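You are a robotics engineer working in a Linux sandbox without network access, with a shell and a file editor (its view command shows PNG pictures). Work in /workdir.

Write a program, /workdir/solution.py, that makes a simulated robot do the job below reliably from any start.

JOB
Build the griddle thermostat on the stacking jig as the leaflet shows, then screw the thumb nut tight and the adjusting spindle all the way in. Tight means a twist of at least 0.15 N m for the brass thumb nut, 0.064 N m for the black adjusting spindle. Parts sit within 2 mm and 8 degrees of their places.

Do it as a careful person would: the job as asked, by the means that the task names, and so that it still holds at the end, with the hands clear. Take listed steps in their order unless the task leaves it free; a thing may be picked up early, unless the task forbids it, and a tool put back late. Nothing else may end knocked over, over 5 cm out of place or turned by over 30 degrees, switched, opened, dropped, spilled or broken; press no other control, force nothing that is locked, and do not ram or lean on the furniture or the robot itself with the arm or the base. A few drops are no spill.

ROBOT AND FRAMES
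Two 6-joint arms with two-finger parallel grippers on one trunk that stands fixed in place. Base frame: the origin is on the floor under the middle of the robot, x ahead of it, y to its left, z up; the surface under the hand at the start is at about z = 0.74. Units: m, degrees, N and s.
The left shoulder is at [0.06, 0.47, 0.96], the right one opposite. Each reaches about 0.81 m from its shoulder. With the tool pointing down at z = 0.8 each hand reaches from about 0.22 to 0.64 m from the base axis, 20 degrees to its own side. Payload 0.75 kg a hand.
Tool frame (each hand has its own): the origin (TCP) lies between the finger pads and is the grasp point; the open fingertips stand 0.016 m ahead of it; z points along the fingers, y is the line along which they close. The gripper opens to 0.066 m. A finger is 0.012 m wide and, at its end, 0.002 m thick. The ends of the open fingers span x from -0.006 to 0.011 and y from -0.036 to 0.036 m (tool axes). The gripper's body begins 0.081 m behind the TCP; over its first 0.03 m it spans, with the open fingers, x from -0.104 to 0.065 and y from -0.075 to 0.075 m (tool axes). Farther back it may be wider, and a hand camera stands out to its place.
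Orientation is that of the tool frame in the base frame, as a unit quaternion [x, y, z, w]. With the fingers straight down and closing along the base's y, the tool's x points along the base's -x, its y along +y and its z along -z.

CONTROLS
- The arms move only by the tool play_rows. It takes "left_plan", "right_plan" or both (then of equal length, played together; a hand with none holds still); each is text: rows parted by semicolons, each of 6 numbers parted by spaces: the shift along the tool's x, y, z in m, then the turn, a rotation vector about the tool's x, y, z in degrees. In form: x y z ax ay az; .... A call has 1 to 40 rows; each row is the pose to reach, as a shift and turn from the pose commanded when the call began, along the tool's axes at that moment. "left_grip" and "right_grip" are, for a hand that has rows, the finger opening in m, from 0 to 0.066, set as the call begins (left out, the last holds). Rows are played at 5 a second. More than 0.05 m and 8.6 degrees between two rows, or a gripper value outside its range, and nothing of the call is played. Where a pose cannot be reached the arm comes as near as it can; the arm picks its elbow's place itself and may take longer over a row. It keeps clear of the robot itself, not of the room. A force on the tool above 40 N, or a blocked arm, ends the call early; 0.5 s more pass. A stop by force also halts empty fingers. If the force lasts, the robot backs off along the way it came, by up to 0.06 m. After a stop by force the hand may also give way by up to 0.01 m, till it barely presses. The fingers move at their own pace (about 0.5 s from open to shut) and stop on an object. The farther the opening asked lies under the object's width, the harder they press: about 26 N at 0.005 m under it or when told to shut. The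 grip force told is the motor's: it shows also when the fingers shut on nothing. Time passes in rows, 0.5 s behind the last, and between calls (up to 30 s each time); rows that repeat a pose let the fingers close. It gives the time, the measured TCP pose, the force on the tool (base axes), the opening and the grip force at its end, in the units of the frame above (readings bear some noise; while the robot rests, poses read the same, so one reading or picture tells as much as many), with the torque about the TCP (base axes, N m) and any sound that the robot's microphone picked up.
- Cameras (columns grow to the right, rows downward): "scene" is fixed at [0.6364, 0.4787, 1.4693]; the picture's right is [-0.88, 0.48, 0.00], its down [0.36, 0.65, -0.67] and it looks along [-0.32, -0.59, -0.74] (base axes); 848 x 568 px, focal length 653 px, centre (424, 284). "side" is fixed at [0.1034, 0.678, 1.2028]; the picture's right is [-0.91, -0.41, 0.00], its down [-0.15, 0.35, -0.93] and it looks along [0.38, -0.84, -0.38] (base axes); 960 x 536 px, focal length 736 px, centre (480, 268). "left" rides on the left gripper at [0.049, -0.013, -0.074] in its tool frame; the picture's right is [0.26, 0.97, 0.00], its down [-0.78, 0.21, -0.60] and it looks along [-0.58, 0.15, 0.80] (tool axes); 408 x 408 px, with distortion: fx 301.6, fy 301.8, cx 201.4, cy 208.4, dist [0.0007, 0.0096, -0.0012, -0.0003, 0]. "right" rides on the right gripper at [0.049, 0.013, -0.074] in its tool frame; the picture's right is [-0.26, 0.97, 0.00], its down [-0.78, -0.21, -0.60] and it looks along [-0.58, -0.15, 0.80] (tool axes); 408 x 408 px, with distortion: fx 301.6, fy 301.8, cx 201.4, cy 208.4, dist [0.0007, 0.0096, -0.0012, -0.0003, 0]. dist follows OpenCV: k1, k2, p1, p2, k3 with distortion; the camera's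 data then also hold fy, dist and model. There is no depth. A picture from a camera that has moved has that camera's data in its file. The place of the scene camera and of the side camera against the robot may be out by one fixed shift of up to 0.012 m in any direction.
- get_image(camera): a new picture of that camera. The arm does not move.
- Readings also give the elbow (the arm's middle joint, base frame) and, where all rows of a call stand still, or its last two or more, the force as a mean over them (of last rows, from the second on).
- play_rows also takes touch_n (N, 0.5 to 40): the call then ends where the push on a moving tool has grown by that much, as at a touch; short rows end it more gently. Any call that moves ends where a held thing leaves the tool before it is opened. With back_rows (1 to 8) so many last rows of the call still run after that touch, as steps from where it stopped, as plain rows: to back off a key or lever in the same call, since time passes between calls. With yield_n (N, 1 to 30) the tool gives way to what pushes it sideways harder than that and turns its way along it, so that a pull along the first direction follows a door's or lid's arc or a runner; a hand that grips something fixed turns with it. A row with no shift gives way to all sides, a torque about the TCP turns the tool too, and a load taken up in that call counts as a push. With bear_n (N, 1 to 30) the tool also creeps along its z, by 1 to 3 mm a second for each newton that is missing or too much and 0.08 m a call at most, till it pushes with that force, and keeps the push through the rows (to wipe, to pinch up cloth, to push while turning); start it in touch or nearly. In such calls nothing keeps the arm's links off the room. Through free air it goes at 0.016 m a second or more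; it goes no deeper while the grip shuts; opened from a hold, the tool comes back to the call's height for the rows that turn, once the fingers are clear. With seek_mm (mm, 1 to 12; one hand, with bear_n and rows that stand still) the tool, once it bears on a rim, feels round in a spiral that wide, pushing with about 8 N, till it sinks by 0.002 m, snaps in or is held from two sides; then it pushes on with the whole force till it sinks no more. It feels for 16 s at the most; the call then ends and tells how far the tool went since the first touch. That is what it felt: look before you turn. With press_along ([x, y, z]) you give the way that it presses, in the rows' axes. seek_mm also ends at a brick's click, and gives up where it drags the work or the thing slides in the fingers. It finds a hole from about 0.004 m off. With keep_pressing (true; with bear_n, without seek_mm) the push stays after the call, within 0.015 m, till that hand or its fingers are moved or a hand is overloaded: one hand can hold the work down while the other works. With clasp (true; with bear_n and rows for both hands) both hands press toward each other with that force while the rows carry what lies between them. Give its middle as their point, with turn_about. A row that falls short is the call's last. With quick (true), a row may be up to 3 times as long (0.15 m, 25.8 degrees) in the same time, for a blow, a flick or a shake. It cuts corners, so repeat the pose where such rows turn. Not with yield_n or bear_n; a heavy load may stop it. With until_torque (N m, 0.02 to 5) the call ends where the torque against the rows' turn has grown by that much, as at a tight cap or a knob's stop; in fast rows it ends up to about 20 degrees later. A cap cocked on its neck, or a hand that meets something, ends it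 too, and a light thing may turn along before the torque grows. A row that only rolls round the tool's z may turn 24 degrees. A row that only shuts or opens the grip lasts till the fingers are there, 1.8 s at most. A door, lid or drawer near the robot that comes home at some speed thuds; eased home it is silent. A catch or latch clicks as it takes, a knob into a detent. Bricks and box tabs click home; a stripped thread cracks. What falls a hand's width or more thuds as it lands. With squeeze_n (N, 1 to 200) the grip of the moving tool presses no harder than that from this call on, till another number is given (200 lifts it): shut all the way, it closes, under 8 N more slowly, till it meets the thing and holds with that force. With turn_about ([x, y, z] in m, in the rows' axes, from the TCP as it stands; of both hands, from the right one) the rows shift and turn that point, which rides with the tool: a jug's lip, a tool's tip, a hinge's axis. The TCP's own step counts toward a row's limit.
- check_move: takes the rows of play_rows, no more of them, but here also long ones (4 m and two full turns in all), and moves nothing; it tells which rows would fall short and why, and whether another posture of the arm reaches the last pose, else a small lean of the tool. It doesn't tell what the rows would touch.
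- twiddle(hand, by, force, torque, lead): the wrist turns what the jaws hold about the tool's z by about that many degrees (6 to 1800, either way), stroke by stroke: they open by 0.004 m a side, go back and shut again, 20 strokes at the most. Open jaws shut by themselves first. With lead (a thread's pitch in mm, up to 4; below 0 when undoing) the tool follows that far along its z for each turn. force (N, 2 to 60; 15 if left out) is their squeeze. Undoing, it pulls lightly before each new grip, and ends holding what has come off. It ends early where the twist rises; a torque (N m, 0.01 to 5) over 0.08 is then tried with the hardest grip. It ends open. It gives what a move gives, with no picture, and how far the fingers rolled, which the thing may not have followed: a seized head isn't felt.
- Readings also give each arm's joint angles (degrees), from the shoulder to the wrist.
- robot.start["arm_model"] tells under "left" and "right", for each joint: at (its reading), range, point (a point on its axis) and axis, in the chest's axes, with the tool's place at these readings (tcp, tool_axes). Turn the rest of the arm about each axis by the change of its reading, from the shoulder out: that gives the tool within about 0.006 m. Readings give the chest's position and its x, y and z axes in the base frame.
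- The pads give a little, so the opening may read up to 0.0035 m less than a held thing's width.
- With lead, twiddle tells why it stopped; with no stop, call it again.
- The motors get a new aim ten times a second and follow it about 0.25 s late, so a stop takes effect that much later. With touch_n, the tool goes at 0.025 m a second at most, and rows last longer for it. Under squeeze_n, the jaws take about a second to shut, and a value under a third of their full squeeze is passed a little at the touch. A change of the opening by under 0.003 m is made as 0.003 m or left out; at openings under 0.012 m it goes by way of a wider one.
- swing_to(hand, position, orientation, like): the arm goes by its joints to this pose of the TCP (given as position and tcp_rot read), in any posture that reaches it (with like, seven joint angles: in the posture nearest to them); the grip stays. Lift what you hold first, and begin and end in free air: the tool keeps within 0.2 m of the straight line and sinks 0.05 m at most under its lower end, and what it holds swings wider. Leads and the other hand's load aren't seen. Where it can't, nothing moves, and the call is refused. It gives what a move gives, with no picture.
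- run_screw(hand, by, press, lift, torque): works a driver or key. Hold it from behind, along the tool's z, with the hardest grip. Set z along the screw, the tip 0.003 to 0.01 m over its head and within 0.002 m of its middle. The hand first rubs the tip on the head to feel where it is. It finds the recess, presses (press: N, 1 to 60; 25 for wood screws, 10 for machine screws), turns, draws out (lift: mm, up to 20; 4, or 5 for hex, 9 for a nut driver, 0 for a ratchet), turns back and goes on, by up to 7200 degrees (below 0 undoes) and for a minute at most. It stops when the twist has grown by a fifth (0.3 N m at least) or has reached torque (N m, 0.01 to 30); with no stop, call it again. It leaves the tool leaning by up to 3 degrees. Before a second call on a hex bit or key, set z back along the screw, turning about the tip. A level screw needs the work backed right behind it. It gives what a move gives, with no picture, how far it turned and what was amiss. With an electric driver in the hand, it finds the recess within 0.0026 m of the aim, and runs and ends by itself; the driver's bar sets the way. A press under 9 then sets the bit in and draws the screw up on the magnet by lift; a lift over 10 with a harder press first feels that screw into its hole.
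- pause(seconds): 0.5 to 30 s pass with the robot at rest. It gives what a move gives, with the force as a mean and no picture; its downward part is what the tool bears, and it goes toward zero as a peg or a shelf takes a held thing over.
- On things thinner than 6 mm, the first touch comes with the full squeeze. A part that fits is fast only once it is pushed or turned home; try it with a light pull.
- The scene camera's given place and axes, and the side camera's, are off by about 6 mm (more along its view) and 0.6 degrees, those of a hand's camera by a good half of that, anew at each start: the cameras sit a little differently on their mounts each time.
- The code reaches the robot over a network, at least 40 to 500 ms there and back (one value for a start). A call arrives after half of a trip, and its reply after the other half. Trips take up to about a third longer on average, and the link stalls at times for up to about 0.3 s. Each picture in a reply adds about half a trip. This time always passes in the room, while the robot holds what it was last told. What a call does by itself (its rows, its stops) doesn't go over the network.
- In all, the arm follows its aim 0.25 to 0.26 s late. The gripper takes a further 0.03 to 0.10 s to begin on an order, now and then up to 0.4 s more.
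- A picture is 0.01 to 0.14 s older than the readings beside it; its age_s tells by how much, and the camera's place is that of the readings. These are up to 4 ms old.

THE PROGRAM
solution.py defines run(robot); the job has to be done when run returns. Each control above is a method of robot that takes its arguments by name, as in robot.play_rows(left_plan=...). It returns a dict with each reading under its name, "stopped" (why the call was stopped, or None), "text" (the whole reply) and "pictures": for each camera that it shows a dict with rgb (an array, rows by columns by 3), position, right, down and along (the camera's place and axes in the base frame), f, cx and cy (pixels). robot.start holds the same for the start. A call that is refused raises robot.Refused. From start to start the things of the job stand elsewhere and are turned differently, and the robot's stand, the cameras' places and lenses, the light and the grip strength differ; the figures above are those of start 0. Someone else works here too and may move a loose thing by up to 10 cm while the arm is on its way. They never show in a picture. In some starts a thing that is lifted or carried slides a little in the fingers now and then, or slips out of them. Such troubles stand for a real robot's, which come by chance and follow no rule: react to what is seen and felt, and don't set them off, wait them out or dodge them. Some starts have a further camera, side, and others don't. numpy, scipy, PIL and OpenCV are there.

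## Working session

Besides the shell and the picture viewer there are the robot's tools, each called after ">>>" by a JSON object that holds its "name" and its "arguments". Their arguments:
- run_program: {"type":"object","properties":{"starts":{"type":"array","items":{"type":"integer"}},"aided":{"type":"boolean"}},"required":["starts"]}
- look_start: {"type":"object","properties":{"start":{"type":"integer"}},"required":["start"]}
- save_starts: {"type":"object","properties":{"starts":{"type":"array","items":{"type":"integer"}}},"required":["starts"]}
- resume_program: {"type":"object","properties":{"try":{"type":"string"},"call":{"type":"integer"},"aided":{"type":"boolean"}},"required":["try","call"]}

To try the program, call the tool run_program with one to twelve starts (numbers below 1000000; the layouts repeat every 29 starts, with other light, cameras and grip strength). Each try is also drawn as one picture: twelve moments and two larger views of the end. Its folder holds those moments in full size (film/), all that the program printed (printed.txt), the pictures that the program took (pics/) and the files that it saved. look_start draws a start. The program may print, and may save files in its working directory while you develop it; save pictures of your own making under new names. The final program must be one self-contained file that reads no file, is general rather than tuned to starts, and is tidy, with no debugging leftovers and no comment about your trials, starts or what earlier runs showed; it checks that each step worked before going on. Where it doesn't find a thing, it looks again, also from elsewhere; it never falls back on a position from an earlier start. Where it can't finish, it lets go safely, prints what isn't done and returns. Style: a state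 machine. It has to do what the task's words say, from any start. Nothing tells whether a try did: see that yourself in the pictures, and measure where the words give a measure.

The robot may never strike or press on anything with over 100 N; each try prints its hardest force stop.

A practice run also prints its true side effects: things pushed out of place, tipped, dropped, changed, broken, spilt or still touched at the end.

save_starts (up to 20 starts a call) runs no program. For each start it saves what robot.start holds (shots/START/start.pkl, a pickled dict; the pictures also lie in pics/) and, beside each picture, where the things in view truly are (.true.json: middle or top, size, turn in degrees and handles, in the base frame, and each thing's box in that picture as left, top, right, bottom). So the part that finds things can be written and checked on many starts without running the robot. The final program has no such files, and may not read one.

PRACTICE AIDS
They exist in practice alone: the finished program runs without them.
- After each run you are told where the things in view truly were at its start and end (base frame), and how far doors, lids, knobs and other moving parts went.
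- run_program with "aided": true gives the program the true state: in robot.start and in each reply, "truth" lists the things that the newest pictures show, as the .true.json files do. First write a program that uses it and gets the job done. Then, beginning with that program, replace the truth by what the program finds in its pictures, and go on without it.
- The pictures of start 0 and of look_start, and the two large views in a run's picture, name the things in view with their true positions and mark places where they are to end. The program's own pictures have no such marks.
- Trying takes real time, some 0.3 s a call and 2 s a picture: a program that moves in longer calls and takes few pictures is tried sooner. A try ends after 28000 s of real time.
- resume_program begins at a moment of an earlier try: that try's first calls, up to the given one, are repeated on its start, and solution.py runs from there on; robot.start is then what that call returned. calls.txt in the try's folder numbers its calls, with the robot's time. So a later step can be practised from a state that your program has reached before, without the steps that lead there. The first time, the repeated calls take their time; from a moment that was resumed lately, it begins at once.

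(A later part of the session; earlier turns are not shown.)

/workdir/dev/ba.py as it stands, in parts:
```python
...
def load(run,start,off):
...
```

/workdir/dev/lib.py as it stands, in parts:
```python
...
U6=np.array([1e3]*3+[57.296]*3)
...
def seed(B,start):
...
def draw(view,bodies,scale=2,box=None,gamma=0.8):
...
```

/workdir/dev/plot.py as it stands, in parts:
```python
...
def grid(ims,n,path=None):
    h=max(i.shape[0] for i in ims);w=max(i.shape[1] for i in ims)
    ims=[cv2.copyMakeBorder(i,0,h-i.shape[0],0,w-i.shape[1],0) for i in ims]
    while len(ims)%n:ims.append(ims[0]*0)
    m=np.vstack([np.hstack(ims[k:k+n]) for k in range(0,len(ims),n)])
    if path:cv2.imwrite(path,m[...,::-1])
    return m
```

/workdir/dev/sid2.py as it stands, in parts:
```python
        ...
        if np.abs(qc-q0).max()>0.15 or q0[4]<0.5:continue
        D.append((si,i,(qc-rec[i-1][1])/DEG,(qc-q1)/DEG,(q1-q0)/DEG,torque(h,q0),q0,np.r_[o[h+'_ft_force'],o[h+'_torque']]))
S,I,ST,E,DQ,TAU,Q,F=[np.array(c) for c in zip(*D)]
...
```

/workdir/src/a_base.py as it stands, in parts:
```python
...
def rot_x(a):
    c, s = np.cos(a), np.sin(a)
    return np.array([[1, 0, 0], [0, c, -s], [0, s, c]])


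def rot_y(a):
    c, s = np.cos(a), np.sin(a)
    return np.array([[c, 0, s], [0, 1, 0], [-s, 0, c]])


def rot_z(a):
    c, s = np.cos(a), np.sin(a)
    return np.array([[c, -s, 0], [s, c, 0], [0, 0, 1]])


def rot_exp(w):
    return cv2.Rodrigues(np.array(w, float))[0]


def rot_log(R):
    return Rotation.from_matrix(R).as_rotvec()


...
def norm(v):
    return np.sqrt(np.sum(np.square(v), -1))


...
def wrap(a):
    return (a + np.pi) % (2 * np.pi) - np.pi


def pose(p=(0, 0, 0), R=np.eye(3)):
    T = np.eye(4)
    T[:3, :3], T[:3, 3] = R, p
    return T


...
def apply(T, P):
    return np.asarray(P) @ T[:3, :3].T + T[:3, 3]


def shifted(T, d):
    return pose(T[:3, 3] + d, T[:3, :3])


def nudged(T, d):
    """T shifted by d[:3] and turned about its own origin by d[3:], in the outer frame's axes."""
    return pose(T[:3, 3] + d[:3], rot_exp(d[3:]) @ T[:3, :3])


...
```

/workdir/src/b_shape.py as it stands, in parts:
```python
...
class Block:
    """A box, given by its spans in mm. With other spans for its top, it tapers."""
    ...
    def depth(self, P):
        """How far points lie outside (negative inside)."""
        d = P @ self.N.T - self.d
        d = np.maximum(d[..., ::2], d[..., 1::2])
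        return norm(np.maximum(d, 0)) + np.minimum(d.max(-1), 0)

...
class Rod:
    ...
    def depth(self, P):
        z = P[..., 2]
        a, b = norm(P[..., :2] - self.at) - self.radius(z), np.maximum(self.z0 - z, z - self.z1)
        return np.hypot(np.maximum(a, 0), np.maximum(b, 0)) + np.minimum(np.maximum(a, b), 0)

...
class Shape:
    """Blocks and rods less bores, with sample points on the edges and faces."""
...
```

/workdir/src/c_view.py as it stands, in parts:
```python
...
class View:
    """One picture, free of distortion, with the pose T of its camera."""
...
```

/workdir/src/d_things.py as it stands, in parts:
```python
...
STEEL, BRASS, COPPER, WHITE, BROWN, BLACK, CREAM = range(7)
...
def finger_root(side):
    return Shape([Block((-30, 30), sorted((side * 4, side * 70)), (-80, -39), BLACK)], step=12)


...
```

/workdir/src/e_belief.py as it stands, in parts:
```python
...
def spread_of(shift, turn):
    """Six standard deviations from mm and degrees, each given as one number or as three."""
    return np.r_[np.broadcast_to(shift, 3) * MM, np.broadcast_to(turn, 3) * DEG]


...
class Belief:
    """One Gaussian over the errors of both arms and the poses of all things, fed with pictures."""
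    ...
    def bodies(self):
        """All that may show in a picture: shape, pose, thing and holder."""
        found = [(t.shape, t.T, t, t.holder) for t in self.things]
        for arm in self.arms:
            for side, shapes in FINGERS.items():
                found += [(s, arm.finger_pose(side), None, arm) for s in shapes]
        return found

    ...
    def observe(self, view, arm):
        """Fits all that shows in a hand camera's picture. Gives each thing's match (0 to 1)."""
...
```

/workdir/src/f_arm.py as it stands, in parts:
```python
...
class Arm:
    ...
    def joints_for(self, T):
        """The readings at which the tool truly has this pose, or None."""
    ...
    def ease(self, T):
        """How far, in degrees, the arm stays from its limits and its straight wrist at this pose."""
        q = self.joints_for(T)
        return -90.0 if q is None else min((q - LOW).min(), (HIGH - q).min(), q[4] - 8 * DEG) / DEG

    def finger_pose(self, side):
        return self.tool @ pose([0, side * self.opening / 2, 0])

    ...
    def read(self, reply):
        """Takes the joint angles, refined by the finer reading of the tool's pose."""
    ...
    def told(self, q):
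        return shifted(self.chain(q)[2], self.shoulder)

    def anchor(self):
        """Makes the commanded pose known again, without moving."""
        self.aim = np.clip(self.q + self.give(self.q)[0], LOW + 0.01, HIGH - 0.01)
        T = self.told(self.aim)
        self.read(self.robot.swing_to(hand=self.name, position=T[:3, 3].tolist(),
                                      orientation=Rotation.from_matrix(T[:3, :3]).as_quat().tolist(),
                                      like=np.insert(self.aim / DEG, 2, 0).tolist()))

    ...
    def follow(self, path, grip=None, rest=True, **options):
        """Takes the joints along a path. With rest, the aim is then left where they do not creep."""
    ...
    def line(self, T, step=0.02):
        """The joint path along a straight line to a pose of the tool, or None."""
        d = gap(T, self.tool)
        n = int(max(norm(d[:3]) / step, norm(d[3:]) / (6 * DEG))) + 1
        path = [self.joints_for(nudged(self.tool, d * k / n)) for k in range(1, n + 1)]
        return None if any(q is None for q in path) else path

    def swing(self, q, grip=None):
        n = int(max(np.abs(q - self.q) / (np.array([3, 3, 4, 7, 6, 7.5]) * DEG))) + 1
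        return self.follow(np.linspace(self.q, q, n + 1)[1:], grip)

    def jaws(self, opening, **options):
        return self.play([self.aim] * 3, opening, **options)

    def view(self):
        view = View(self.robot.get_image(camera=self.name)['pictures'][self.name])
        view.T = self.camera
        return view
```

View /workdir/v/a.png

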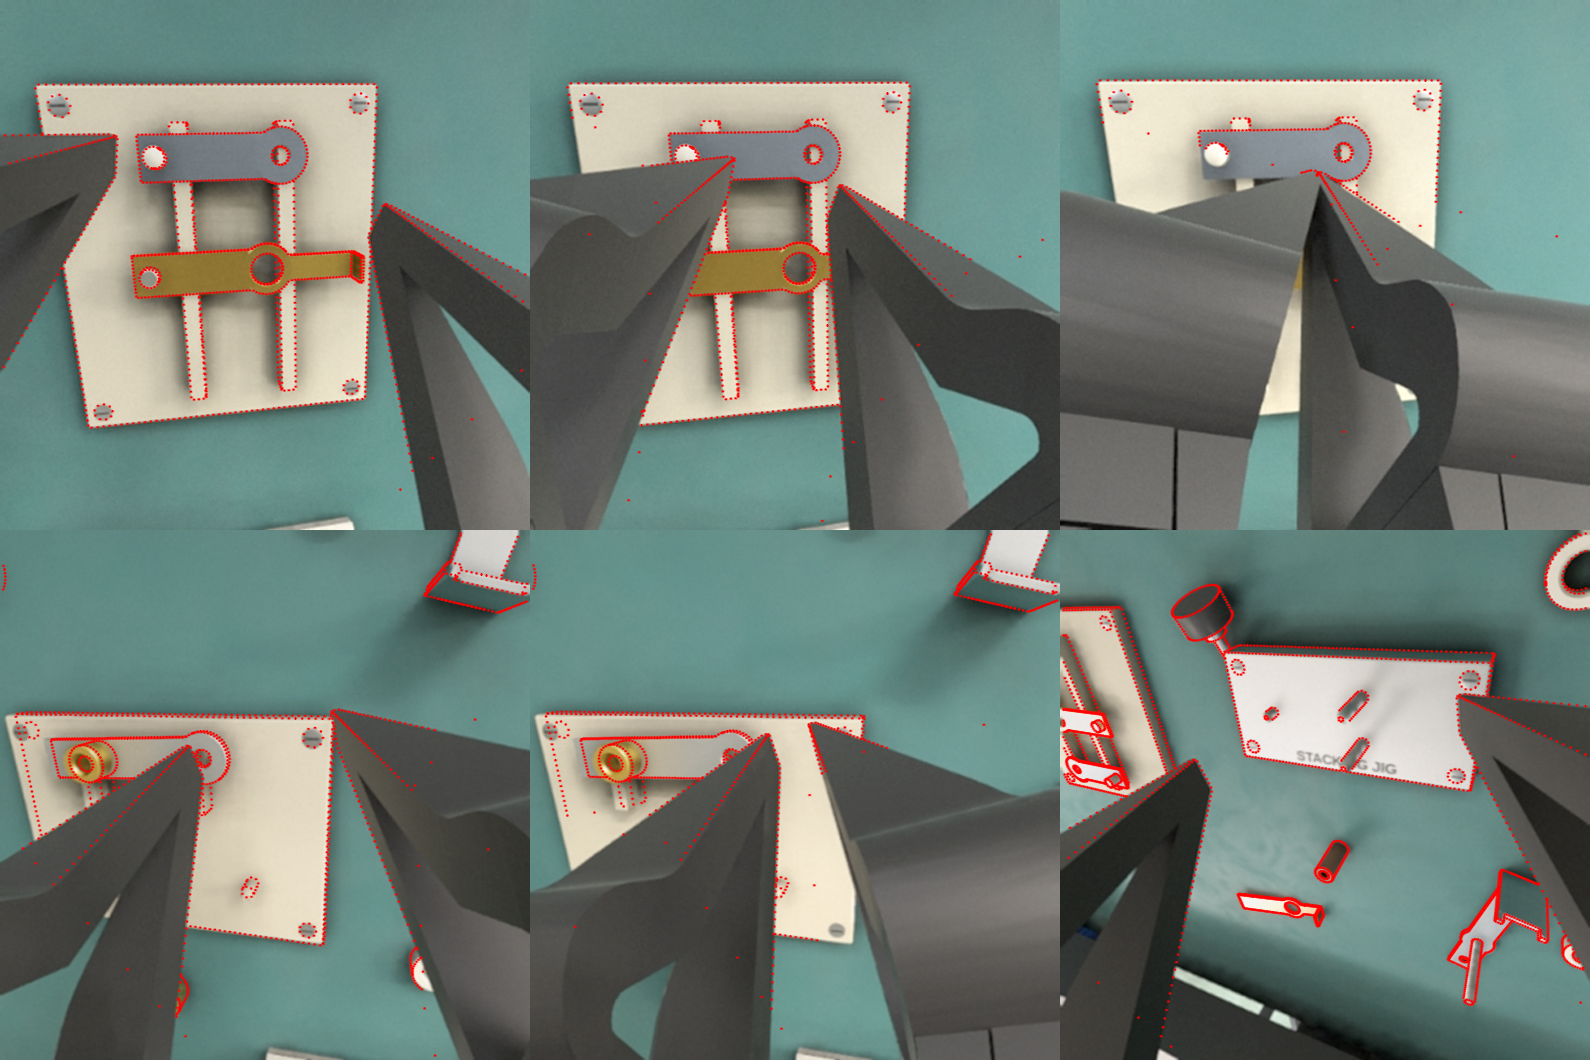

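```bash
cd /workdir/dev && cat > t7.py <<'E'
from lib import *
L=pickle.load(open(f'/workdir/runs/009_start0/log.pkl','rb'))[:14]
class R:pass
R.start=pickle.load(open(f'/workdir/shots/0/start.pkl','rb'))
A={h:Arm(R,h) for h in('left','right')}
A['left'].mount=nudged(A['left'].mount,np.array([-4.27,4.45,0,-0.21,-0.03,-0.16])/U6)
A['right'].mount=nudged(A['right'].mount,np.array([0.66,0.3,2.5,0.55,0.13,0.23])/U6)
ims=[]
for i in(1,3,5,8,10,12):
    l=L[i];a=A[l['h']];a.read(l['o']);v=View(l['pic']);v.T=a.camera;bod=[]
    for s in(-1,1):
        root=Shape([Block((-24,20),sorted((s*8.5,s*60)),(-70,-40),BLACK,top=((-24,20),sorted((s*6,s*60))))],step=1)
        root=Shape([Block((-24,26),sorted((s*9,s*60)),(-70,-43),BLACK,top=((-24,24),sorted((s*6,s*60))))],step=1)
        bod+=[(FINGERS[s][0],a.finger_pose(s)),(root,a.finger_pose(s))]
    ims.append(draw(v,bod,1.1,gamma=0.6))
grid(ims,3,'../v/a.png')
E
python t7.py
```

```text
(no output)
```

View /workdir/v/a.png

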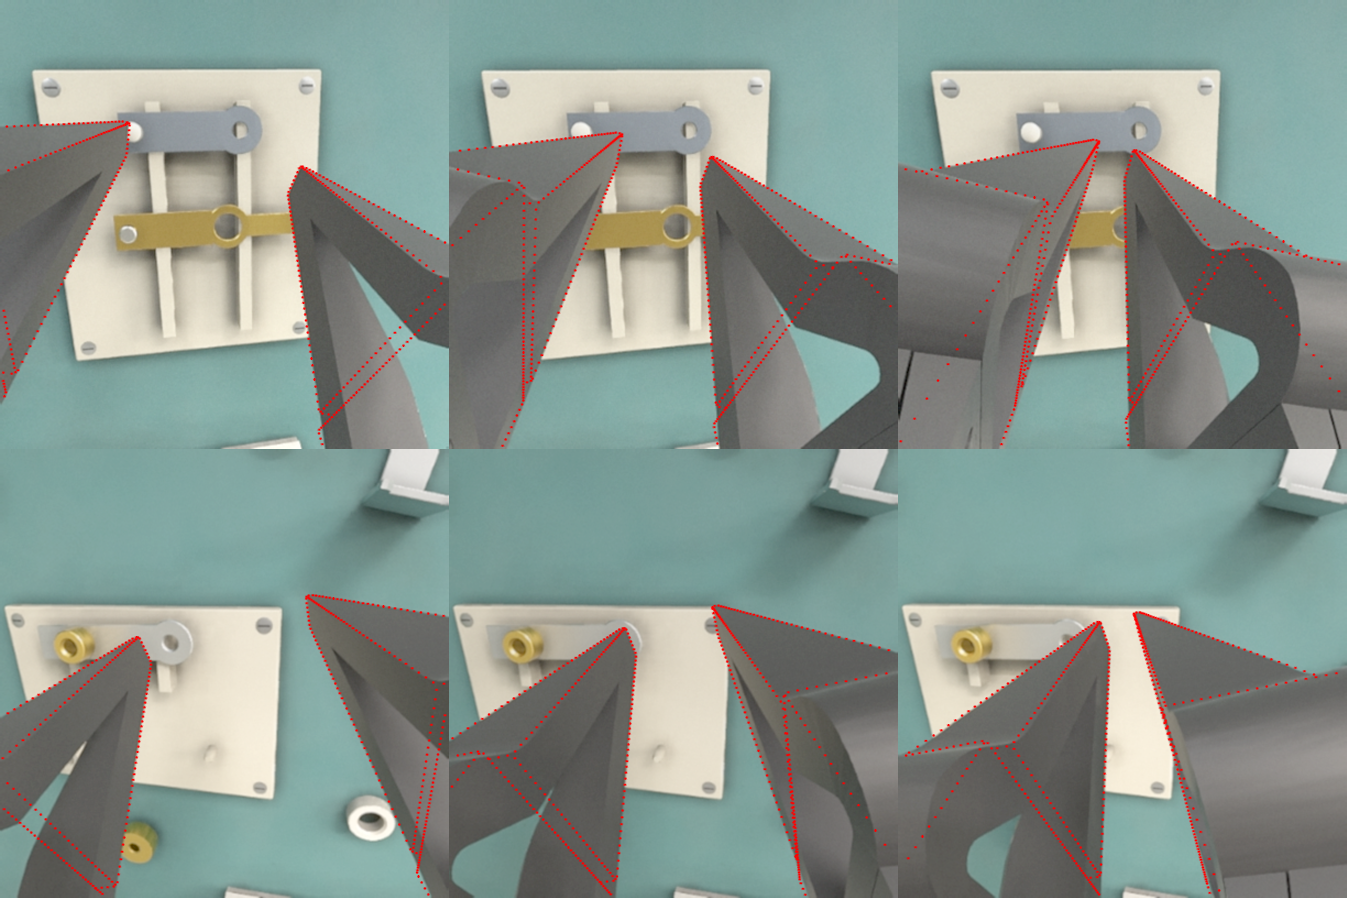

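```bash
cd /workdir && python - <<'E'
p='/workdir/src/d_things.py';s=open(p).read()
s=s.replace("""    return Shape([Block((-30, 30), sorted((side * 4, side * 70)), (-80, -39), BLACK)], step=12)""",
"""    return Shape([Block((-24, 27), sorted((side * 9, side * 70)), (-70, -42), BLACK,
                        top=((-24, 25), sorted((side * 6, side * 70))))], step=12)""")
open(p,'w').write(s)
E
cat > src/g_plan.py <<'E'
# ---------------------------------------------------------------- choosing grips

TIP = np.array([3.4, 0.4, 16]) * MM
DOWN = np.diag([-1.0, 1.0, -1.0])
JAW = Block((-22.6, 19.5), (6, 26.5), (-40, 16), BLACK, top=((-1.5, 8.3), (0, 1.5)))
JAW_ROOT = Block((-24, 27), (6, 42), (-81, -40), BLACK)
BODY = Block((-104, 65), (-75, 75), (-190, -81), BLACK)


class Grip:
    """A way to hold a part: the middle of the fingertips lies at a point of it, the hand leans about the jaws' line."""

    def __init__(self, point, turn, lean, width, worth=0.0):
        R = rot_z(turn * DEG) @ rot_y(lean * DEG) @ DOWN
        self.T = pose(np.array(point) * MM - R @ TIP, R)
        self.point, self.turn, self.lean, self.width, self.worth = point, turn, lean, width * MM, worth


def hand_room(tool, opening, cloud):
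    """The least gaps of the fingers and of the rest of the hand to a cloud of points, and of the fingers to the table."""
    Q = apply(inv(tool), cloud)
    half = np.c_[Q[:, 0], np.abs(Q[:, 1] - TIP[1]) - opening / 2, Q[:, 2]]
    near = norm(half) < 0.07
    fingers = JAW.depth(half[near]).min(initial=1)
    rest = min(BODY.depth(Q).min(initial=1), JAW_ROOT.depth(half).min(initial=1),
               apply(tool, BODY.corner.reshape(-1, 3))[:, 2].min() - TABLE_Z)
    tips = JAW.corner.reshape(-1, 3) + [0, opening / 2, 0]
    return fingers, rest, apply(tool, np.r_[tips, tips * [1, -1, 1]])[:, 2].min() - TABLE_Z


def cloud_of(things, near, radius=0.22):
    P = np.concatenate([apply(t.T, np.r_[t.shape.skin, t.shape.P[::2]]) for t in things])
    return P[norm(P[:, :2] - near[:2]) < radius]


def camera_aimed(arm, target, distance, slant, around, roll):
    """The tool's pose from which its camera shows the target in the clear part of the picture."""
    R = rot_z(around) @ rot_y(slant) @ DOWN @ rot_z(roll) @ rot_x(-12 * DEG)
    eye = target + rot_z(around) @ rot_y(slant) @ UP * distance
    return pose(eye, R) @ inv(arm.mount)
E
cat > dev/harness.py <<'E'
from lib import *
class Rob:
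    def __init__(s,r):s.r=r;s.start=r.start;s.n=0;s.Refused=r.Refused
    def __getattr__(s,k):
        if k.startswith('__'):raise AttributeError(k)
        f=getattr(s.r,k)
        def g(**kw):
            o=f(**kw);s.n+=1;s.last=o;return o
        return g
def start_no():return int(os.getcwd().split('start')[-1].split('_')[0])
class X:
    def __init__(s,robot):
        s.robot=Rob(robot);s.A={h:Arm(s.robot,h) for h in('left','right')};s.B=Belief(list(s.A.values()));s.TH=seed(s.B,start_no());s.k=0;s.shots=[];s.moves=[]
        s.jig=s.TH['jig'][0]
    def save(s,name):
        for a in s.A.values():a.robot=None
        d=dict(s.__dict__);d.pop('robot');d['shots']=[]
        pickle.dump(dict(A={h:{k:v for k,v in a.__dict__.items() if k not in('belief','reply')} for h,a in s.A.items()},P=s.B.P,TH=[(t.kind,t.own,t.holder and t.holder.name,t.at) for t in s.B.things]),open(name+'.pkl','wb'))
        for a in s.A.values():a.robot=s.robot
        print('CHECKPOINT',name,'call',s.robot.n)
    def load(s,path):
        d=pickle.load(open(path,'rb'));s.B.P=d['P']
        for h,a in s.A.items():a.__dict__.update(d['A'][h]);a.robot=s.robot;a.read(s.robot.start)
        for t,(k,own,h,at) in zip(s.B.things,d['TH']):t.own=own;t.holder=h and s.A[h];t.at=at
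    def look(s,a,tag='',show=True):
        v=a.view();T0=a.camera;m=s.B.observe(v,a);a.lost=False;s.v=v
        if show:print('  look',s.k,tag,a.name[0],gap(a.camera,T0)*U6,' '.join('%s %.2f'%(t.kind[:5],x) for t,x in m.items()))
        cv2.imwrite('o%03d.jpg'%s.k,draw(v,s.B.bodies(),2)[...,::-1]);cv2.imwrite('r%03d.png'%s.k,v.rgb[...,::-1]);s.k+=1
        return m
    def calibrate(s):
        log=[];c=s.jig.T[:3,3];P0=s.B.P.copy()
        for a in s.A.values():
            a.anchor();sd=a.side
            for tg,dist,sl,ar,ro in((c+[-.04,.08*sd,0],.27,12,130*sd,0),(c+[-.05,.15*sd,0],.22,10,150*sd,60),(c+[-.1,.05*sd,0],.22,25,100*sd,120),(c+[0,.03*sd,0],.2,35,160*sd,200),(c+[-.03,.1*sd,0],.2,20,60*sd,270)):
                best=max(((min(a.ease(T),15)-abs(wrap((r-ro)*DEG))*3,r,T) for r in range(0,360,15) for T in[camera_aimed(a,tg,dist,sl*DEG,ar*DEG,r*DEG)]),key=lambda x:x[0])
                if a.ease(best[2])<3:print('skip view');continue
                a.swing(a.joints_for(best[2]));s.look(a,'cal',False);log.append((a,s.v,a.reply))
            s.park(a)
        now={a:a.reply for a in s.A.values()}
        s.B.P=P0
        for a,v,o in log:
            for b in s.A.values():b.read(o)
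            m=s.B.observe(v,a);print('cal',a.name,' '.join('%s %.2f'%(t.kind[:5],x) for t,x in m.items()))
        for a,o in now.items():a.read(o);print(a.name,a.offset/DEG,gap(a.base,pose(a.shoulder))*U6)
    def park(s,a):
        T=pose([0.26,0.33*a.side,0.95],rot_z(0)@DOWN);a.swing(a.joints_for(T))
    def st(s,a,T,tag=''):
        o=a.reply;print('  ',tag,'n',s.robot.n,'err',gap(a.tool,T)*U6,'F',o[a.name+'_ft_force'],'op %.1f'%(a.opening*1e3),'gf',o[a.name+'_gripper_force'],[l for l in o['text'].split('\n') if 'sound' in l.lower() or 'heard' in l.lower()] or '')
    def to(s,a,T,tag='',step=0.02,**kw):
        q0=a.q;p=a.line(T,step);ok=a.follow(p,**kw);s.st(a,T,tag);s.moves.append((a.name,q0,p[-1],a.q,a.aim,tag));return ok
    def over(s,a,T,z=0.87,grip=None):
        tip=apply(a.tool,TIP)[2]
        if tip<z-0.02:a.follow(a.line(shifted(a.tool,UP*(z-tip))))
        a.swing(a.joints_for(shifted(T,UP*(z-apply(T,TIP)[2]))),grip)
    def best(s,a,T,g,sym,opening,skip,prefer=None):
        cloud=cloud_of([t for t in s.B.things if t not in skip],T[:3,3]);out=[]
        for ph in(range(0,360,10) if sym else[0]):
            Tp=T@pose(R=rot_z(ph*DEG));tool=Tp@g.T;e=min(a.ease(tool),a.ease(shifted(tool,UP*0.07)))
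            if e>3:f,r,tb=hand_room(tool,opening,cloud);out.append((min(e,15)+min(f*1e3,6)*3+min(r*1e3,15)+e*0.01,ph,e,f,r,tb))
        if not out:return None
        b=max(out);print('   best',a.name,'phi',b[1],'ease %.1f'%b[2],np.array(b[3:])*1e3);return pose(R=rot_z(b[1]*DEG))
    def pick(s,a,th,g,sym=False,**kw):
        S=s.best(a,th.T,g,sym,g.width+0.01,[th]);th.own=th.own@S
        goal=lambda h:shifted(th.T@g.T,UP*h)
        s.over(a,goal(0),grip=g.width+0.012)
        for h in(0.035,0.012):
            s.to(a,goal(h),'pre');s.look(a,'pre')
        s.to(a,goal(0.003),'near',step=0.004)
        if norm(gap(a.tool,goal(.003))[:2])>0.7*MM:s.to(a,goal(0.003),'near')
        s.to(a,goal(0),'at',step=0.002);a.jaws(0,**kw);s.st(a,goal(0),'closed')
        own=inv(a.tool)@th.T;c=apply(own,np.array(g.point)*MM);own[1,3]-=c[1]-TIP[1]
        s.B.put(th,own,spread_of((1,.5,1),(3,4,2)),holder=a)
        s.to(a,shifted(a.tool,UP*0.03),'lift',step=0.006);s.look(a,'held');print('   in hand moved',gap(th.own,own)*U6,'vs plan',gap(th.own,inv(g.T))*U6)
E
cat > solution.py <<'E'
import sys
sys.path.insert(0,'/workdir/dev')
from harness import *
def run(robot):
    x=X(robot);x.calibrate();x.save('cal')
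    a=x.A['right'];th=x.TH['bracket'][0]
    seat=lambda:x.jig.T
    c=[]
    for turn in range(0,360,10):
      for lean in(-25,-20,20,25):
        g=Grip((0,0,20),turn,lean,6);e=min(a.ease(th.T@g.T),a.ease(seat()@g.T),a.ease(shifted(seat()@g.T,UP*.08)))
        if e>8:
            f=hand_room(seat()@g.T,0.016,np.r_[cloud_of([x.jig],seat()[:3,3]),apply(seat(),th.shape.P[th.shape.P[:,0]>.03])]);c.append((min(e,14)+min(f[0]*1e3,6)-abs(lean)*.1,turn,lean))
    print(sorted(c)[::-1][:8]);_,turn,lean=max(c);g=Grip((0,0,20),turn,lean,6)
    x.pick(a,th,g)
    goal=lambda h:shifted(seat(),UP*h)@inv(th.own)
    x.over(a,goal(0),0.85)
    for h in(0.035,0.03,0.012,0.01):
        x.to(a,goal(h),'hover',step=0.005);x.look(a,'hover');print('     part err',gap(th.T,shifted(seat(),UP*h))*U6,'own',gap(th.own,inv(g.T))*U6)
    for h in(0.007,0.004,0.001,-0.002):x.to(a,goal(h),'down %g'%h,step=0.002)
    x.look(a,'seated');print('     part err',gap(th.T,seat())*U6)
    a.jaws(0.016);x.B.put(th,seat(),spread_of((.5,.5,.1),(.2,.2,1)),on=x.jig)
    x.to(a,shifted(a.tool,UP*0.05),'up');x.look(a,'after');print('     part err',gap(th.T,seat())*U6)
    x.save('bracket')
E
```

```text
(no output)
```

>>> {"name": "run_program", "arguments": {"starts": [0]}}

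```text
start 0: the program ran to its end; ended at 111 s after 54 calls; force stops 0; side effects: none; picture: runs/012_start0/film.png
truly, at the start (base frame, m): stud bracket middle [0.36, -0.109, 0.762], turned -14.0 degrees; grey bimetal strip middle [0.43, 0.177, 0.762], turned -90.0 degrees; brown ceramic tube middle [0.395, -0.013, 0.753], turned -175.0 degrees; white ceramic ring middle [0.549, -0.11, 0.744], turned 30.0 degrees; brass contact spring middle [0.472, 0.184, 0.762], turned -90.0 degrees; white ceramic ring middle [0.366, -0.159, 0.744], turned 169.0 degrees; copper contact spring middle [0.319, 0.043, 0.746], turned 100.0 degrees; white ceramic ring middle [0.384, -0.309, 0.744], turned -8.0 degrees; steel top bridge middle [0.456, -0.235, 0.763], turned -88.0 degrees; brass thumb nut middle [0.587, -0.242, 0.746], turned -34.0 degrees; black adjusting spindle middle [0.528, 0.043, 0.749], turned 97.0 degrees; leaflet middle [0.712, 0.025, 0.873], turned -89.0 degrees
truly, at the end (base frame, m): stud bracket middle [0.492, -0.025, 0.776], turned -90.0 degrees; grey bimetal strip middle [0.43, 0.177, 0.762], turned -90.0 degrees; brown ceramic tube middle [0.395, -0.013, 0.753], turned -175.0 degrees; white ceramic ring middle [0.549, -0.11, 0.744], turned 30.0 degrees; brass contact spring middle [0.472, 0.184, 0.762], turned -90.0 degrees; white ceramic ring middle [0.366, -0.159, 0.744], turned 169.0 degrees; copper contact spring middle [0.319, 0.043, 0.746], turned 100.0 degrees; white ceramic ring middle [0.384, -0.309, 0.744], turned -8.0 degrees; steel top bridge middle [0.456, -0.235, 0.763], turned -88.0 degrees; brass thumb nut middle [0.587, -0.242, 0.746], turned -34.0 degrees; black adjusting spindle middle [0.528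, 0.043, 0.749], turned 97.0 degrees; leaflet middle [0.712, 0.025, 0.873], turned -89.0 degrees
 0.01 -0.01  0.  ] tray 0.57 brack 0.72 ring 0.87
   near n 32 err [ 0.16 -0.07  0.8   0.01  0.    0.33] F [-1.0, -0.2, -0.8] op 18.5 gf 0.1 
   at n 33 err [ 0.07 -0.1   0.98 -0.03  0.02  0.17] F [-0.5, -0.8, -1.0] op 18.5 gf 0.0 
   closed n 34 err [ 0.17 -0.    1.09 -0.01  0.    0.16] F [-2.4, -1.8, -0.1] op 4.6 gf 26.6 
   lift n 35 err [ 1.38  0.43 -0.98 -0.2   0.08 -0.06] F [4.3, 3.4, -1.9] op 4.6 gf 26.3 
  look 12 held r [-0.03 -0.02 -0.01  0.01 -0.01 -0.  ] tray 0.76 brack 0.85
   in hand moved [ 0.08 -0.01 -0.01  0.27 -0.18  0.12] vs plan [-0.25 -0.01  1.03  0.19 -0.17  0.26]
   hover n 39 err [-1.05  0.47 -1.   -0.17  0.11  0.24] F [0.8, 0.7, -1.7] op 4.6 gf 26.1 
  look 13 hover r [-0.03 -0.08  0.16 -0.01 -0.01 -0.02] jig 0.84 brack 0.49 spind 0.50
     part err [-1.2   0.24 -0.82 -0.24  0.03  0.16] own [-0.27 -0.03  0.96  0.07 -0.21  0.27]
   hover n 41 err [-1.32 -0.02 -1.43 -0.11  0.21  0.2 ] F [-1.9, -0.9, -2.0] op 4.6 gf 25.7 
  look 14 hover r [-0.26 -0.05  0.14 -0.   -0.   -0.01] jig 0.80 brack 0.50 spind 0.53
     part err [-1.75 -0.13 -1.32 -0.11  0.17  0.19] own [-0.27 -0.03  0.95  0.03 -0.2   0.24]
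   hover n 43 err [-0.47 -1.68 -3.1  -0.27  0.41 -0.2 ] F [-2.2, -3.5, -1.4] op 4.6 gf 25.8 
  look 15 hover r [ 0.01  0.08  0.2  -0.    0.01  0.01] jig 0.76 brack 0.57 spind 0.52
     part err [-0.74 -1.78 -3.01 -0.29  0.44 -0.16] own [-0.3  -0.07  0.99  0.04 -0.22  0.22]
   hover n 45 err [ 0.56 -0.14  0.37 -0.05 -0.15  0.2 ] F [1.6, 1.6, -1.1] op 4.6 gf 26.2 
  look 16 hover r [-0.04  0.08  0.05  0.01  0.01  0.  ] jig 0.76 brack 0.54 spind 0.49
     part err [ 0.51 -0.05  0.4  -0.03 -0.11  0.21] own [-0.32 -0.11  1.01  0.06 -0.22  0.23]
   down 0.007 n 47 err [-0.4  -0.28 -1.45  0.01  0.13 -0.05] F [-2.8, -2.8, -2.3] op 4.6 gf 26.0 
   down 0.004 n 48 err [ 0.2   0.41  1.02  0.09 -0.36  0.33] F [2.3, 1.2, -0.8] op 4.6 gf 26.1 
   down 0.001 n 49 err [-0.38 -0.3  -0.49 -0.02  0.24 -0.15] F [-3.2, -3.0, -0.2] op 4.6 gf 26.1 
   down -0.002 n 50 err [ 0.04 -0.03  2.61  0.03 -0.    0.39] F [-5.1, -4.5, 0.1] op 4.6 gf 26.3 
  look 17 seated r [-0.   -0.01  0.01 -0.    0.    0.  ] jig 0.81 brack 0.44 spind 0.57
     part err [-0.03 -0.02  0.64 -0.01 -0.01  0.39]
   up n 53 err [ 0.59  0.4   0.42  0.21 -0.13 -0.22] F [2.3, 1.6, -0.2] op 16.6 gf 0.2 
  look 18 after r [-0.03  0.01 -0.09  0.02 -0.07 -0.02] jig 0.75 rack 0.82 tray 0.78 brack 0.46 coppe 0.88 spind 0.53
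     part err [ 0.12  0.02 -0.   -0.05 -0.02  0.22]
CHECKPOINT bracket call 54
```

```bash
cd /workdir && head -40 runs/012_start0/printed.txt; tail -5 runs/012_start0/calls.txt | cut -c1-200
cd dev; python -c "
from plot import *
grid([cv2.imread('../runs/012_start0/o%03d.jpg'%k)[60:660,100:700,::-1] for k in(10,11,12,16,17,18)],3,'../v/a.png')"
```

```text
cal left jig 0.75 rack 0.90 brack 0.75 bimet 0.78 tube 0.84 ring 0.89 brass 0.82 coppe 0.89 spind 0.61
cal left jig 0.75 rack 0.90 bimet 0.82 tube 0.80 brass 0.81 coppe 0.93 spind 0.59
cal left jig 0.72 rack 0.81 tray 0.80 bimet 0.77 tube 0.85 ring 0.91 brass 0.85 coppe 0.89 spind 0.56
cal left jig 0.72 rack 0.84 ring 0.84 spind 0.68
cal left jig 0.76 rack 0.88 tray 0.76 brack 0.71 bimet 0.76 tube 0.87 brass 0.83 ring 0.88 coppe 0.91 spind 0.52
cal right jig 0.75 rack 0.83 tray 0.76 brack 0.84 tube 0.80 ring 0.87 ring 0.90 nut 0.82 spind 0.48
cal right jig 0.78 tray 0.76 brack 0.79 ring 0.89 ring 0.95 ring 0.88 bridg 0.65
cal right jig 0.78 tray 0.83 brack 0.75 tube 0.83 ring 0.96 coppe 0.87 bridg 0.59
cal right jig 0.75 rack 0.81 brack 0.15 bimet 0.76 tube 0.80 ring 0.85 brass 0.80 spind 0.57
cal right jig 0.81 rack 0.78 tray 0.91 brack 0.75 bimet 0.64 tube 0.89 ring 0.91 coppe 0.88 bridg 0.62
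left [-1.42  0.28 -0.39  4.76 -0.32 -5.36] [-3.04  3.98  0.36 -0.3  -0.12  0.17]
right [-0.18 -0.1   0.07 -0.19 -4.16 -0.89] [-14.26   2.     1.88   0.05   0.33  -0.02]
CHECKPOINT cal call 26
[(17.5, 340, 25), (17.5, 330, 25), (17.5, 300, 25), (17.5, 290, 25), (17.5, 160, -25), (17.5, 150, -25), (17.5, 140, -25), (17.5, 130, -25)]
   best right phi 0 ease 26.3 [33.8  42.81 18.06]
   pre n 28 err [ 1.29 -0.99 -0.76  0.   -0.04  0.18] F [2.6, 2.6, -2.1] op 18.5 gf 0.0 
  look 10 pre r [-0.16 -0.36 -0.01 -0.09 -0.07  0.03] tray 0.73 brack 0.66 ring 0.87
   pre n 30 err [ 0.04 -0.48 -1.   -0.21  0.08  0.13] F [-3.3, -2.0, -0.1] op 18.5 gf 0.1 
  look 11 pre r [-0.11 -0.24 -0.04  0.01 -0.01  0.  ] tray 0.57 brack 0.72 ring 0.87
   near n 32 err [ 0.16 -0.07  0.8   0.01  0.    0.33] F [-1.0, -0.2, -0.8] op 18.5 gf 0.1 
   at n 33 err [ 0.07 -0.1   0.98 -0.03  0.02  0.17] F [-0.5, -0.8, -1.0] op 18.5 gf 0.0 
   closed n 34 err [ 0.17 -0.    1.09 -0.01  0.    0.16] F [-2.4, -1.8, -0.1] op 4.6 gf 26.6 
   lift n 35 err [ 1.38  0.43 -0.98 -0.2   0.08 -0.06] F [4.3, 3.4, -1.9] op 4.6 gf 26.3 
  look 12 held r [-0.03 -0.02 -0.01  0.01 -0.01 -0.  ] tray 0.76 brack 0.85
   in hand moved [ 0.08 -0.01 -0.01  0.27 -0.18  0.12] vs plan [-0.25 -0.01  1.03  0.19 -0.17  0.26]
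   hover n 39 err [-1.05  0.47 -1.   -0.17  0.11  0.24] F [0.8, 0.7, -1.7] op 4.6 gf 26.1 
  look 13 hover r [-0.03 -0.08  0.16 -0.01 -0.01 -0.02] jig 0.84 brack 0.49 spind 0.50
     part err [-1.2   0.24 -0.82 -0.24  0.03  0.16] own [-0.27 -0.03  0.96  0.07 -0.21  0.27]
   hover n 41 err [-1.32 -0.02 -1.43 -0.11  0.21  0.2 ] F [-1.9, -0.9, -2.0] op 4.6 gf 25.7 
  look 14 hover r [-0.26 -0.05  0.14 -0.   -0.   -0.01] jig 0.80 brack 0.50 spind 0.53
     part err [-1.75 -0.13 -1.32 -0.11  0.17  0.19] own [-0.27 -0.03  0.95  0.03 -0.2   0.24]
   hover n 43 err [-0.47 -1.68 -3.1  -0.27  0.41 -0.2 ] F [-2.2, -3.5, -1.4] op 4.6 gf 25.8 
  look 15 hover r [ 0.01  0.08  0.2  -0.    0.01  0.01] jig 0.76 brack 0.57 spind 0.52
     part err [-0.74 -1.78 -3.01 -0.29  0.44 -0.16] own [-0.3  -0.07  0.99  0.04 -0.22  0.22]
   hover n 45 err [ 0.56 -0.14  0.37 -0.05 -0.15  0.2 ] F [1.6, 1.6, -1.1] op 4.6 gf 26.2 
  look 16 hover r [-0.04  0.08  0.05  0.01  0.01  0.  ] jig 0.76 brack 0.54 spind 0.49
     part err [ 0.51 -0.05  0.4  -0.03 -0.11  0.21] own [-0.32 -0.11  1.01  0.06 -0.22  0.23]
   down 0.007 n 47 err [-0.4  -0.28 -1.45  0.01  0.13 -0.05] F [-2.8, -2.8, -2.3] op 4.6 gf 26.0 
   down 0.004 n 48 err [ 0.2   0.41  1.02  0.09 -0.36  0.33] F [2.3, 1.2, -0.8] op 4.6 gf 26.1 
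   down 0.001 n 49 err [-0.38 -0.3  -0.49 -0.02  0.24 -0.15] F [-3.2, -3.0, -0.2] op 4.6 gf 26.1 
50 107.2 s play_rows
51 107.3 s get_image
52 108.8 s play_rows
53 110.6 s play_rows
54 110.7 s get_image
```

View /workdir/v/a.png

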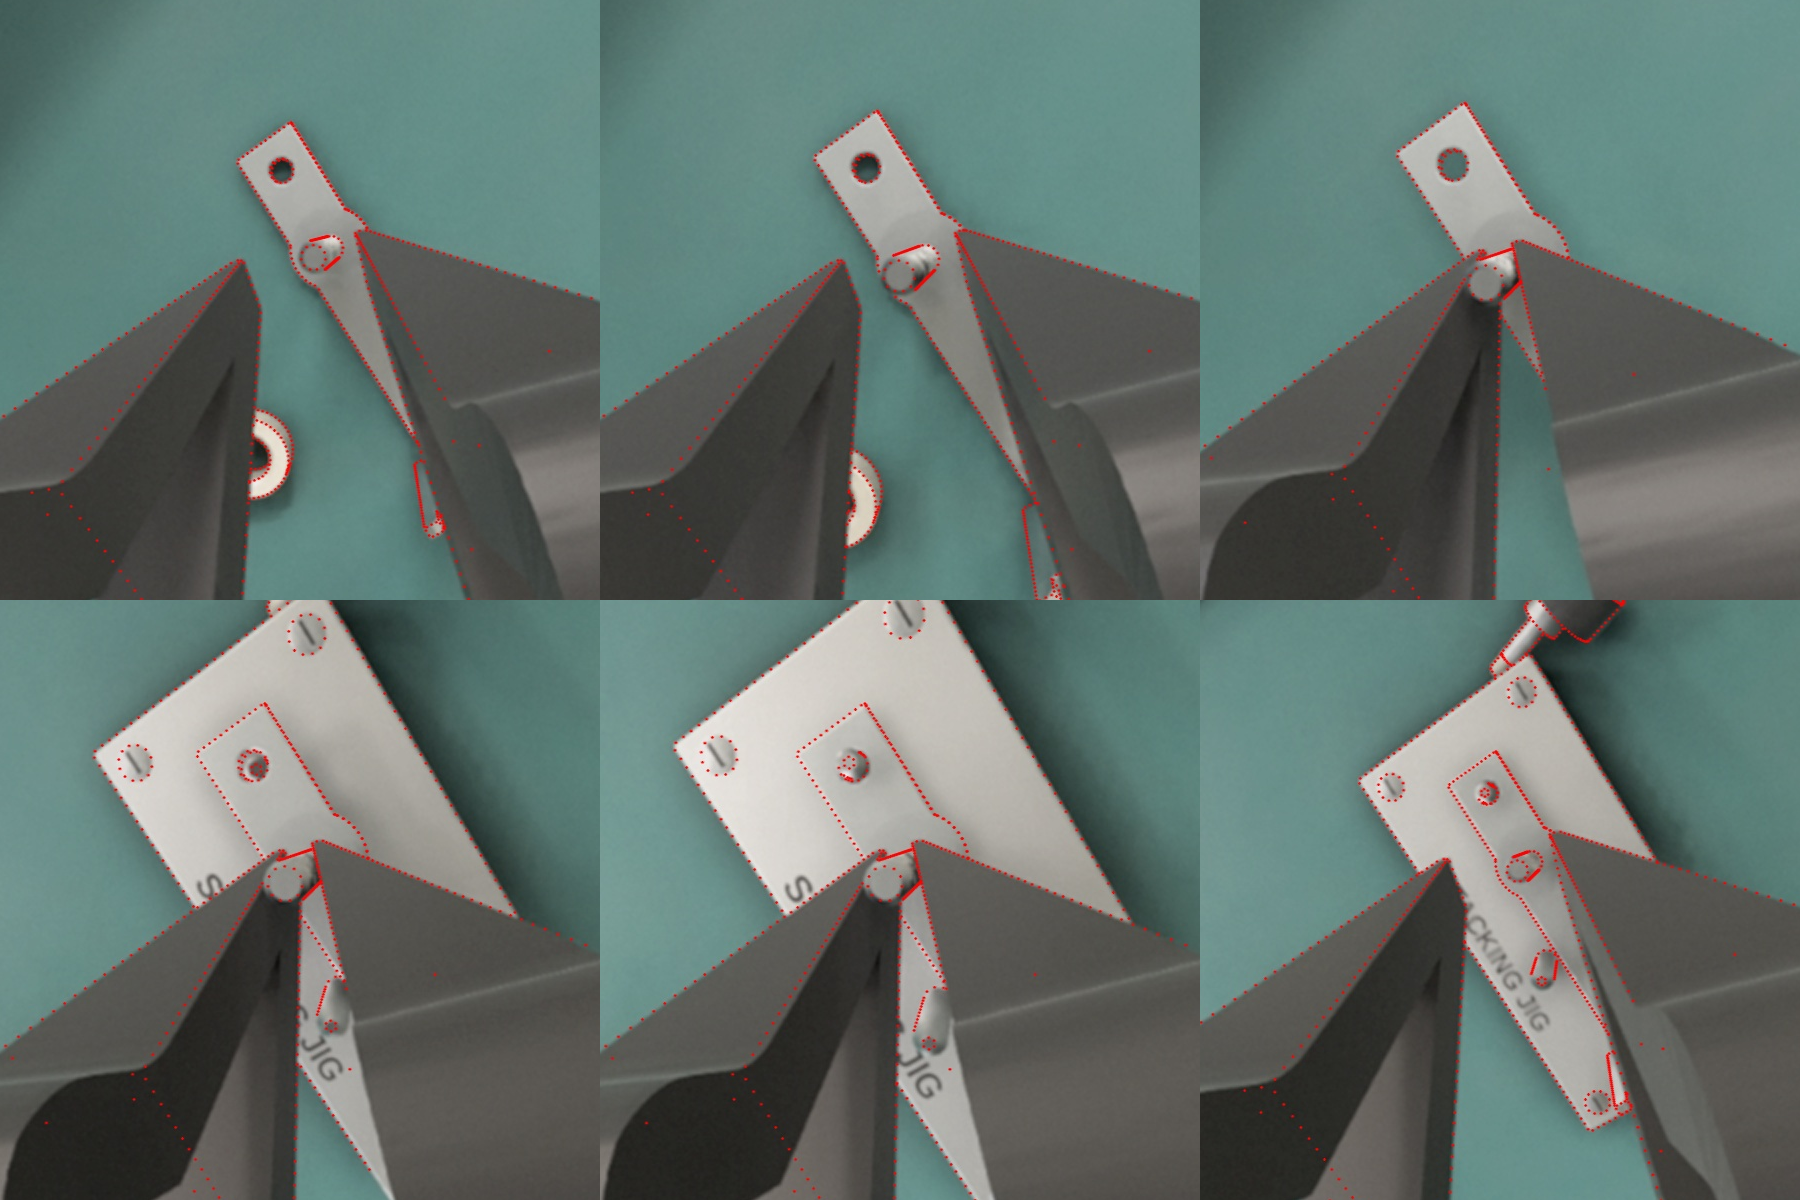

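```bash
cd /workdir && cat dev/sid.py dev/sid2.py; ls runs/011_start0 runs/010_start0; cat runs/011_start0/solution.py 2>/dev/null | head -40
```

```text
from kf import *
R=[pickle.load(open('/workdir/runs/011_start%d/log.pkl'%s,'rb')) for s in(0,1,2)]
def rd(h,o):return np.radians(np.delete(o[h+'_joint angles'],2)),pose(o[h+'_position'],Rotation.from_quat(o[h+'_tcp_rot']).as_matrix()),np.array(o[h+'_elbow'])
for rec in R:
  for hh in('left','right'):
    E=[];A=[];b=[]
    for h,qc,o in rec:
        if h!=hh:continue
        q,T,e=rd(h,o);O,Ax,F=frames(h,q);E.append(np.r_[gap(T,F)*[1e3,1e3,1e3,57.3,57.3,57.3],(e-O[2])*1e3])
        A.append(np.c_[np.eye(3),unit(O[2]-O[0]),unit(O[4]-O[2]),F[:3,:3],cross(Ax[1],O[2]-O[0])]);b.append((T[:3,3]-F[:3,3])*1e3)
    E=np.array(E);print(hh,E.mean(0),E.std(0),np.linalg.lstsq(np.concatenate(A),np.concatenate(b),rcond=None)[0])
def fuse(h,o):
    q,T,e=rd(h,o);O,Ax,F=frames(h,q);J=np.c_[cross(Ax,F[:3,3]-O),Ax].T;Je=cross(Ax,O[2]-O).T*[1,1,0,0,0,0]
    w=np.array([1/(.07*MM)]*3+[1/(.04*DEG)]*3)
    A=np.r_[J*w[:,None],Je/(.07*MM),np.eye(6)/(.03*DEG)];b=np.r_[gap(T,F)*w,(e-O[2])/(.07*MM),np.zeros(6)]
    return q+np.linalg.lstsq(A,b,rcond=None)[0]
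D=[]
for si,rec in enumerate(R):
    for i in range(1,len(rec)):
        h,qc,o=rec[i]
        if rec[i-1][0]!=h:continue
        q0,q1=fuse(h,rec[i-1][2]),fuse(h,o)
        if np.abs(qc-q0).max()>0.15:continue
        D.append((si,h=='left',(qc-q0)/DEG,(qc-q1)/DEG,(q1-q0)/DEG,torque(h,q0),o['t']-rec[i-1][2]['t'],q0))
pickle.dump(D,open('sid.pkl','wb'))
S,Hh,U,Rm_,DQ,TAU,DT,Q=[np.array(c) for c in zip(*D)]
ims=[]
for j in range(6):
    ims.append(plot([(DQ[S==s,j].clip(-1.5,1.5),Rm_[S==s,j]) for s in range(3)],'j%d  cmd-q1 vs dq'%j,w=600,h=400,line=False))
for j in(0,1,2,3,4,5):
    m=np.abs(DQ[:,j])>0.15
    ims.append(plot([(TAU[m&(S==s),j if j not in(0,5) else 1],Rm_[m&(S==s),j]) for s in range(3)],'j%d  cmd-q1 vs tau'%j,w=600,h=400,line=False))
grid(ims,3,'../v/a.png')
from kf import *
exec(open('sid.py').read().split('for rec in R:')[0].split('\n',1)[1]);exec('def fuse'+open('sid.py').read().split('def fuse')[1].split('D=[]')[0])
D=[]
for si,rec in enumerate(R):
    for i in range(1,len(rec)):
        h,qc,o=rec[i]
        if rec[i-1][0]!=h:continue
        q0,q1=fuse(h,rec[i-1][2]),fuse(h,o)
        if np.abs(qc-q0).max()>0.15 or q0[4]<0.5:continue
        D.append((si,i,(qc-rec[i-1][1])/DEG,(qc-q1)/DEG,(q1-q0)/DEG,torque(h,q0),q0,np.r_[o[h+'_ft_force'],o[h+'_torque']]))
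S,I,ST,E,DQ,TAU,Q,F=[np.array(c) for c in zip(*D)]
res=np.full(E.shape,np.nan)
for j in range(6):
    m=np.abs(DQ[:,j])>0.12;sg=np.sign(DQ[:,j])
    A=np.c_[np.ones(len(E)),TAU[:,j],sg,sg*np.abs(TAU[:,j if j else 1])]
    x=np.linalg.lstsq(A[m],E[m,j],rcond=None)[0];r=E[:,j]-A@x;res[m,j]=r[m]
    A2=np.c_[A,ST,DQ[:,j]];x2=np.linalg.lstsq(A2[m],E[m,j],rcond=None)[0]
    print(j,m.sum(),x,'sd %.3f'%r[m].std(),'with steps',x2[4:],'sd %.3f'%(E[:,j]-A2@x2)[m].std(),np.percentile(r[m],[0,5,25,75,95,100]))
for a in range(6):print([('%.2f'%np.corrcoef(res[m,a],res[m,b])[0,1]) for b in range(6) for m in[~np.isnan(res[:,a]+res[:,b])]])
for i in range(3,16):
    for s in range(3):
        k=np.flatnonzero((S==s)&(I==i))
        if len(k):print(i,s,ST[k[0]],E[k[0]],DQ[k[0]])
runs/010_start0:
calls.txt
film
film.png
log.pkl
pics
printed.txt
solution.py

runs/011_start0:
calls.txt
film
film.png
log.pkl
pics
printed.txt
solution.py
import sys; sys.path.insert(0,'/workdir/dev')
from arm import *
np.set_printoptions(suppress=True,linewidth=200,precision=2)
def run(robot):
    t0=time.time();rec=[];rng=np.random.default_rng(1)
    for h,spots in(('right',[(0.485,-0.02,0.85,22,0),(0.35,-0.25,0.83,0,60),(0.5,-0.2,0.84,10,-120),(0.36,-0.03,0.98,60,20)]),('left',[(0.48,0.0,0.85,25,30),(0.43,0.2,0.84,0,-50)])):
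        A=Arm(robot,h);s=SIDE[h]
        def swing(q):
            p,R=fk(h,q);d=np.degrees(q)
            o=robot.swing_to(hand=h,position=list(map(float,p)),orientation=list(map(float,Rot.from_matrix(R).as_quat())),like=[float(v) for v in np.insert(d,2,0)]);A.upd(o)
            rec.append((h,q.copy(),{k:v for k,v in o.items() if k!='pictures'}))
        for x,y,z,lean,roll in spots:
            az=np.arctan2(y-0.47*s,x-0.06);R=Rz(az)@Ry(np.pi-np.radians(lean))@Rz(np.radians(roll));q0=ik(h,np.array([x,y,z]),R)
            swing(q0+np.radians([0,-4,0,0,0,0]));swing(q0)
            sag=np.radians([0,1.3*np.sin(q0[1]+0.2)/0.88,0.3,0,0,0]);band=np.radians([0.25,1.1,0.55,0.35,0.35,0.45])
            for i in range(22):
                u=band*rng.uniform(0.6,1.7,6)*np.where(rng.random(6)<0.5+(q0-A.q)/band*0.2,1,-1)
                if i%5==4:u*=2.5
                swing(A.q-sag+u)
                if i%2:swing(A.q-sag)
        swing(ik(h,np.array([0.3,0.4*s,1.0]),Ry(np.pi)))
    pickle.dump(rec,open('log.pkl','wb'))
    print(time.time()-t0)
```

```bash
cd /workdir && cat > solution.py <<'E'
import sys
sys.path.insert(0,'/workdir/dev')
from harness import *
def run(robot):
    a=Arm(robot,'right');a.anchor()
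    R=rot_z(np.arctan2(.46,.43))@rot_y(-25*DEG)@DOWN
    a.swing(a.joints_for(pose([0.47,-0.03,0.87],R)));a.anchor()
    step=np.array([0,0.008,0,0,0,2.5]);out={}
    def plan(rows):return ';'.join(' '.join('%.7f'%v for v in r) for r in rows)
    T0=a.told(a.aim);T1=T0@pose(step[:3],rot_exp(step[3:]*DEG))
    back=inv(T1)@T0;back=np.r_[back[:3,3],rot_log(back[:3,:3])/DEG]
    kinds={'plain':([1]*5,{}),'tiny':([.991,.994,.997,1,1],{}),'small':([.925,.95,.975,1,1,1],{}),'many':(list(np.arange(1,21)/20)+[1]*3,{}),
      'touch':([1]*5,dict(touch_n=35)),'yield':([1]*5,dict(yield_n=30)),'quick':([1]*5,dict(quick=True)),'torque':([1]*5,dict(until_torque=5)),'about':([1]*5,dict(turn_about=[0,0,0])),'swing':None,'one':([1],{})}
    for k,v in kinds.items():
        E=[]
        for i in range(12):
            T=(T1,T0)[i%2]
            if v is None:o=robot.swing_to(hand='right',position=T[:3,3].tolist(),orientation=Rotation.from_matrix(T[:3,:3]).as_quat().tolist())
            else:o=robot.play_rows(right_plan=plan([(step,back)[i%2]*f for f in v[0]]),**v[1])
            a.read(o);e=gap(inv(T)@a.told(a.q),np.eye(4))*U6;E.append(e)
            if o['stopped']:print(k,o['stopped'])
        E=np.array(E);out[k]=E
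        print(k,'sd',np.sqrt((E[::2].var(0,ddof=1)+E[1::2].var(0,ddof=1))/2),'mean',E[::2].mean(0),E[1::2].mean(0))
        robot.swing_to(hand='right',position=T0[:3,3].tolist(),orientation=Rotation.from_matrix(T0[:3,:3]).as_quat().tolist())
    print(out['plain'][:,[1,3,4,5]].T);print(o['text'])
E
```

```text
(no output)
```

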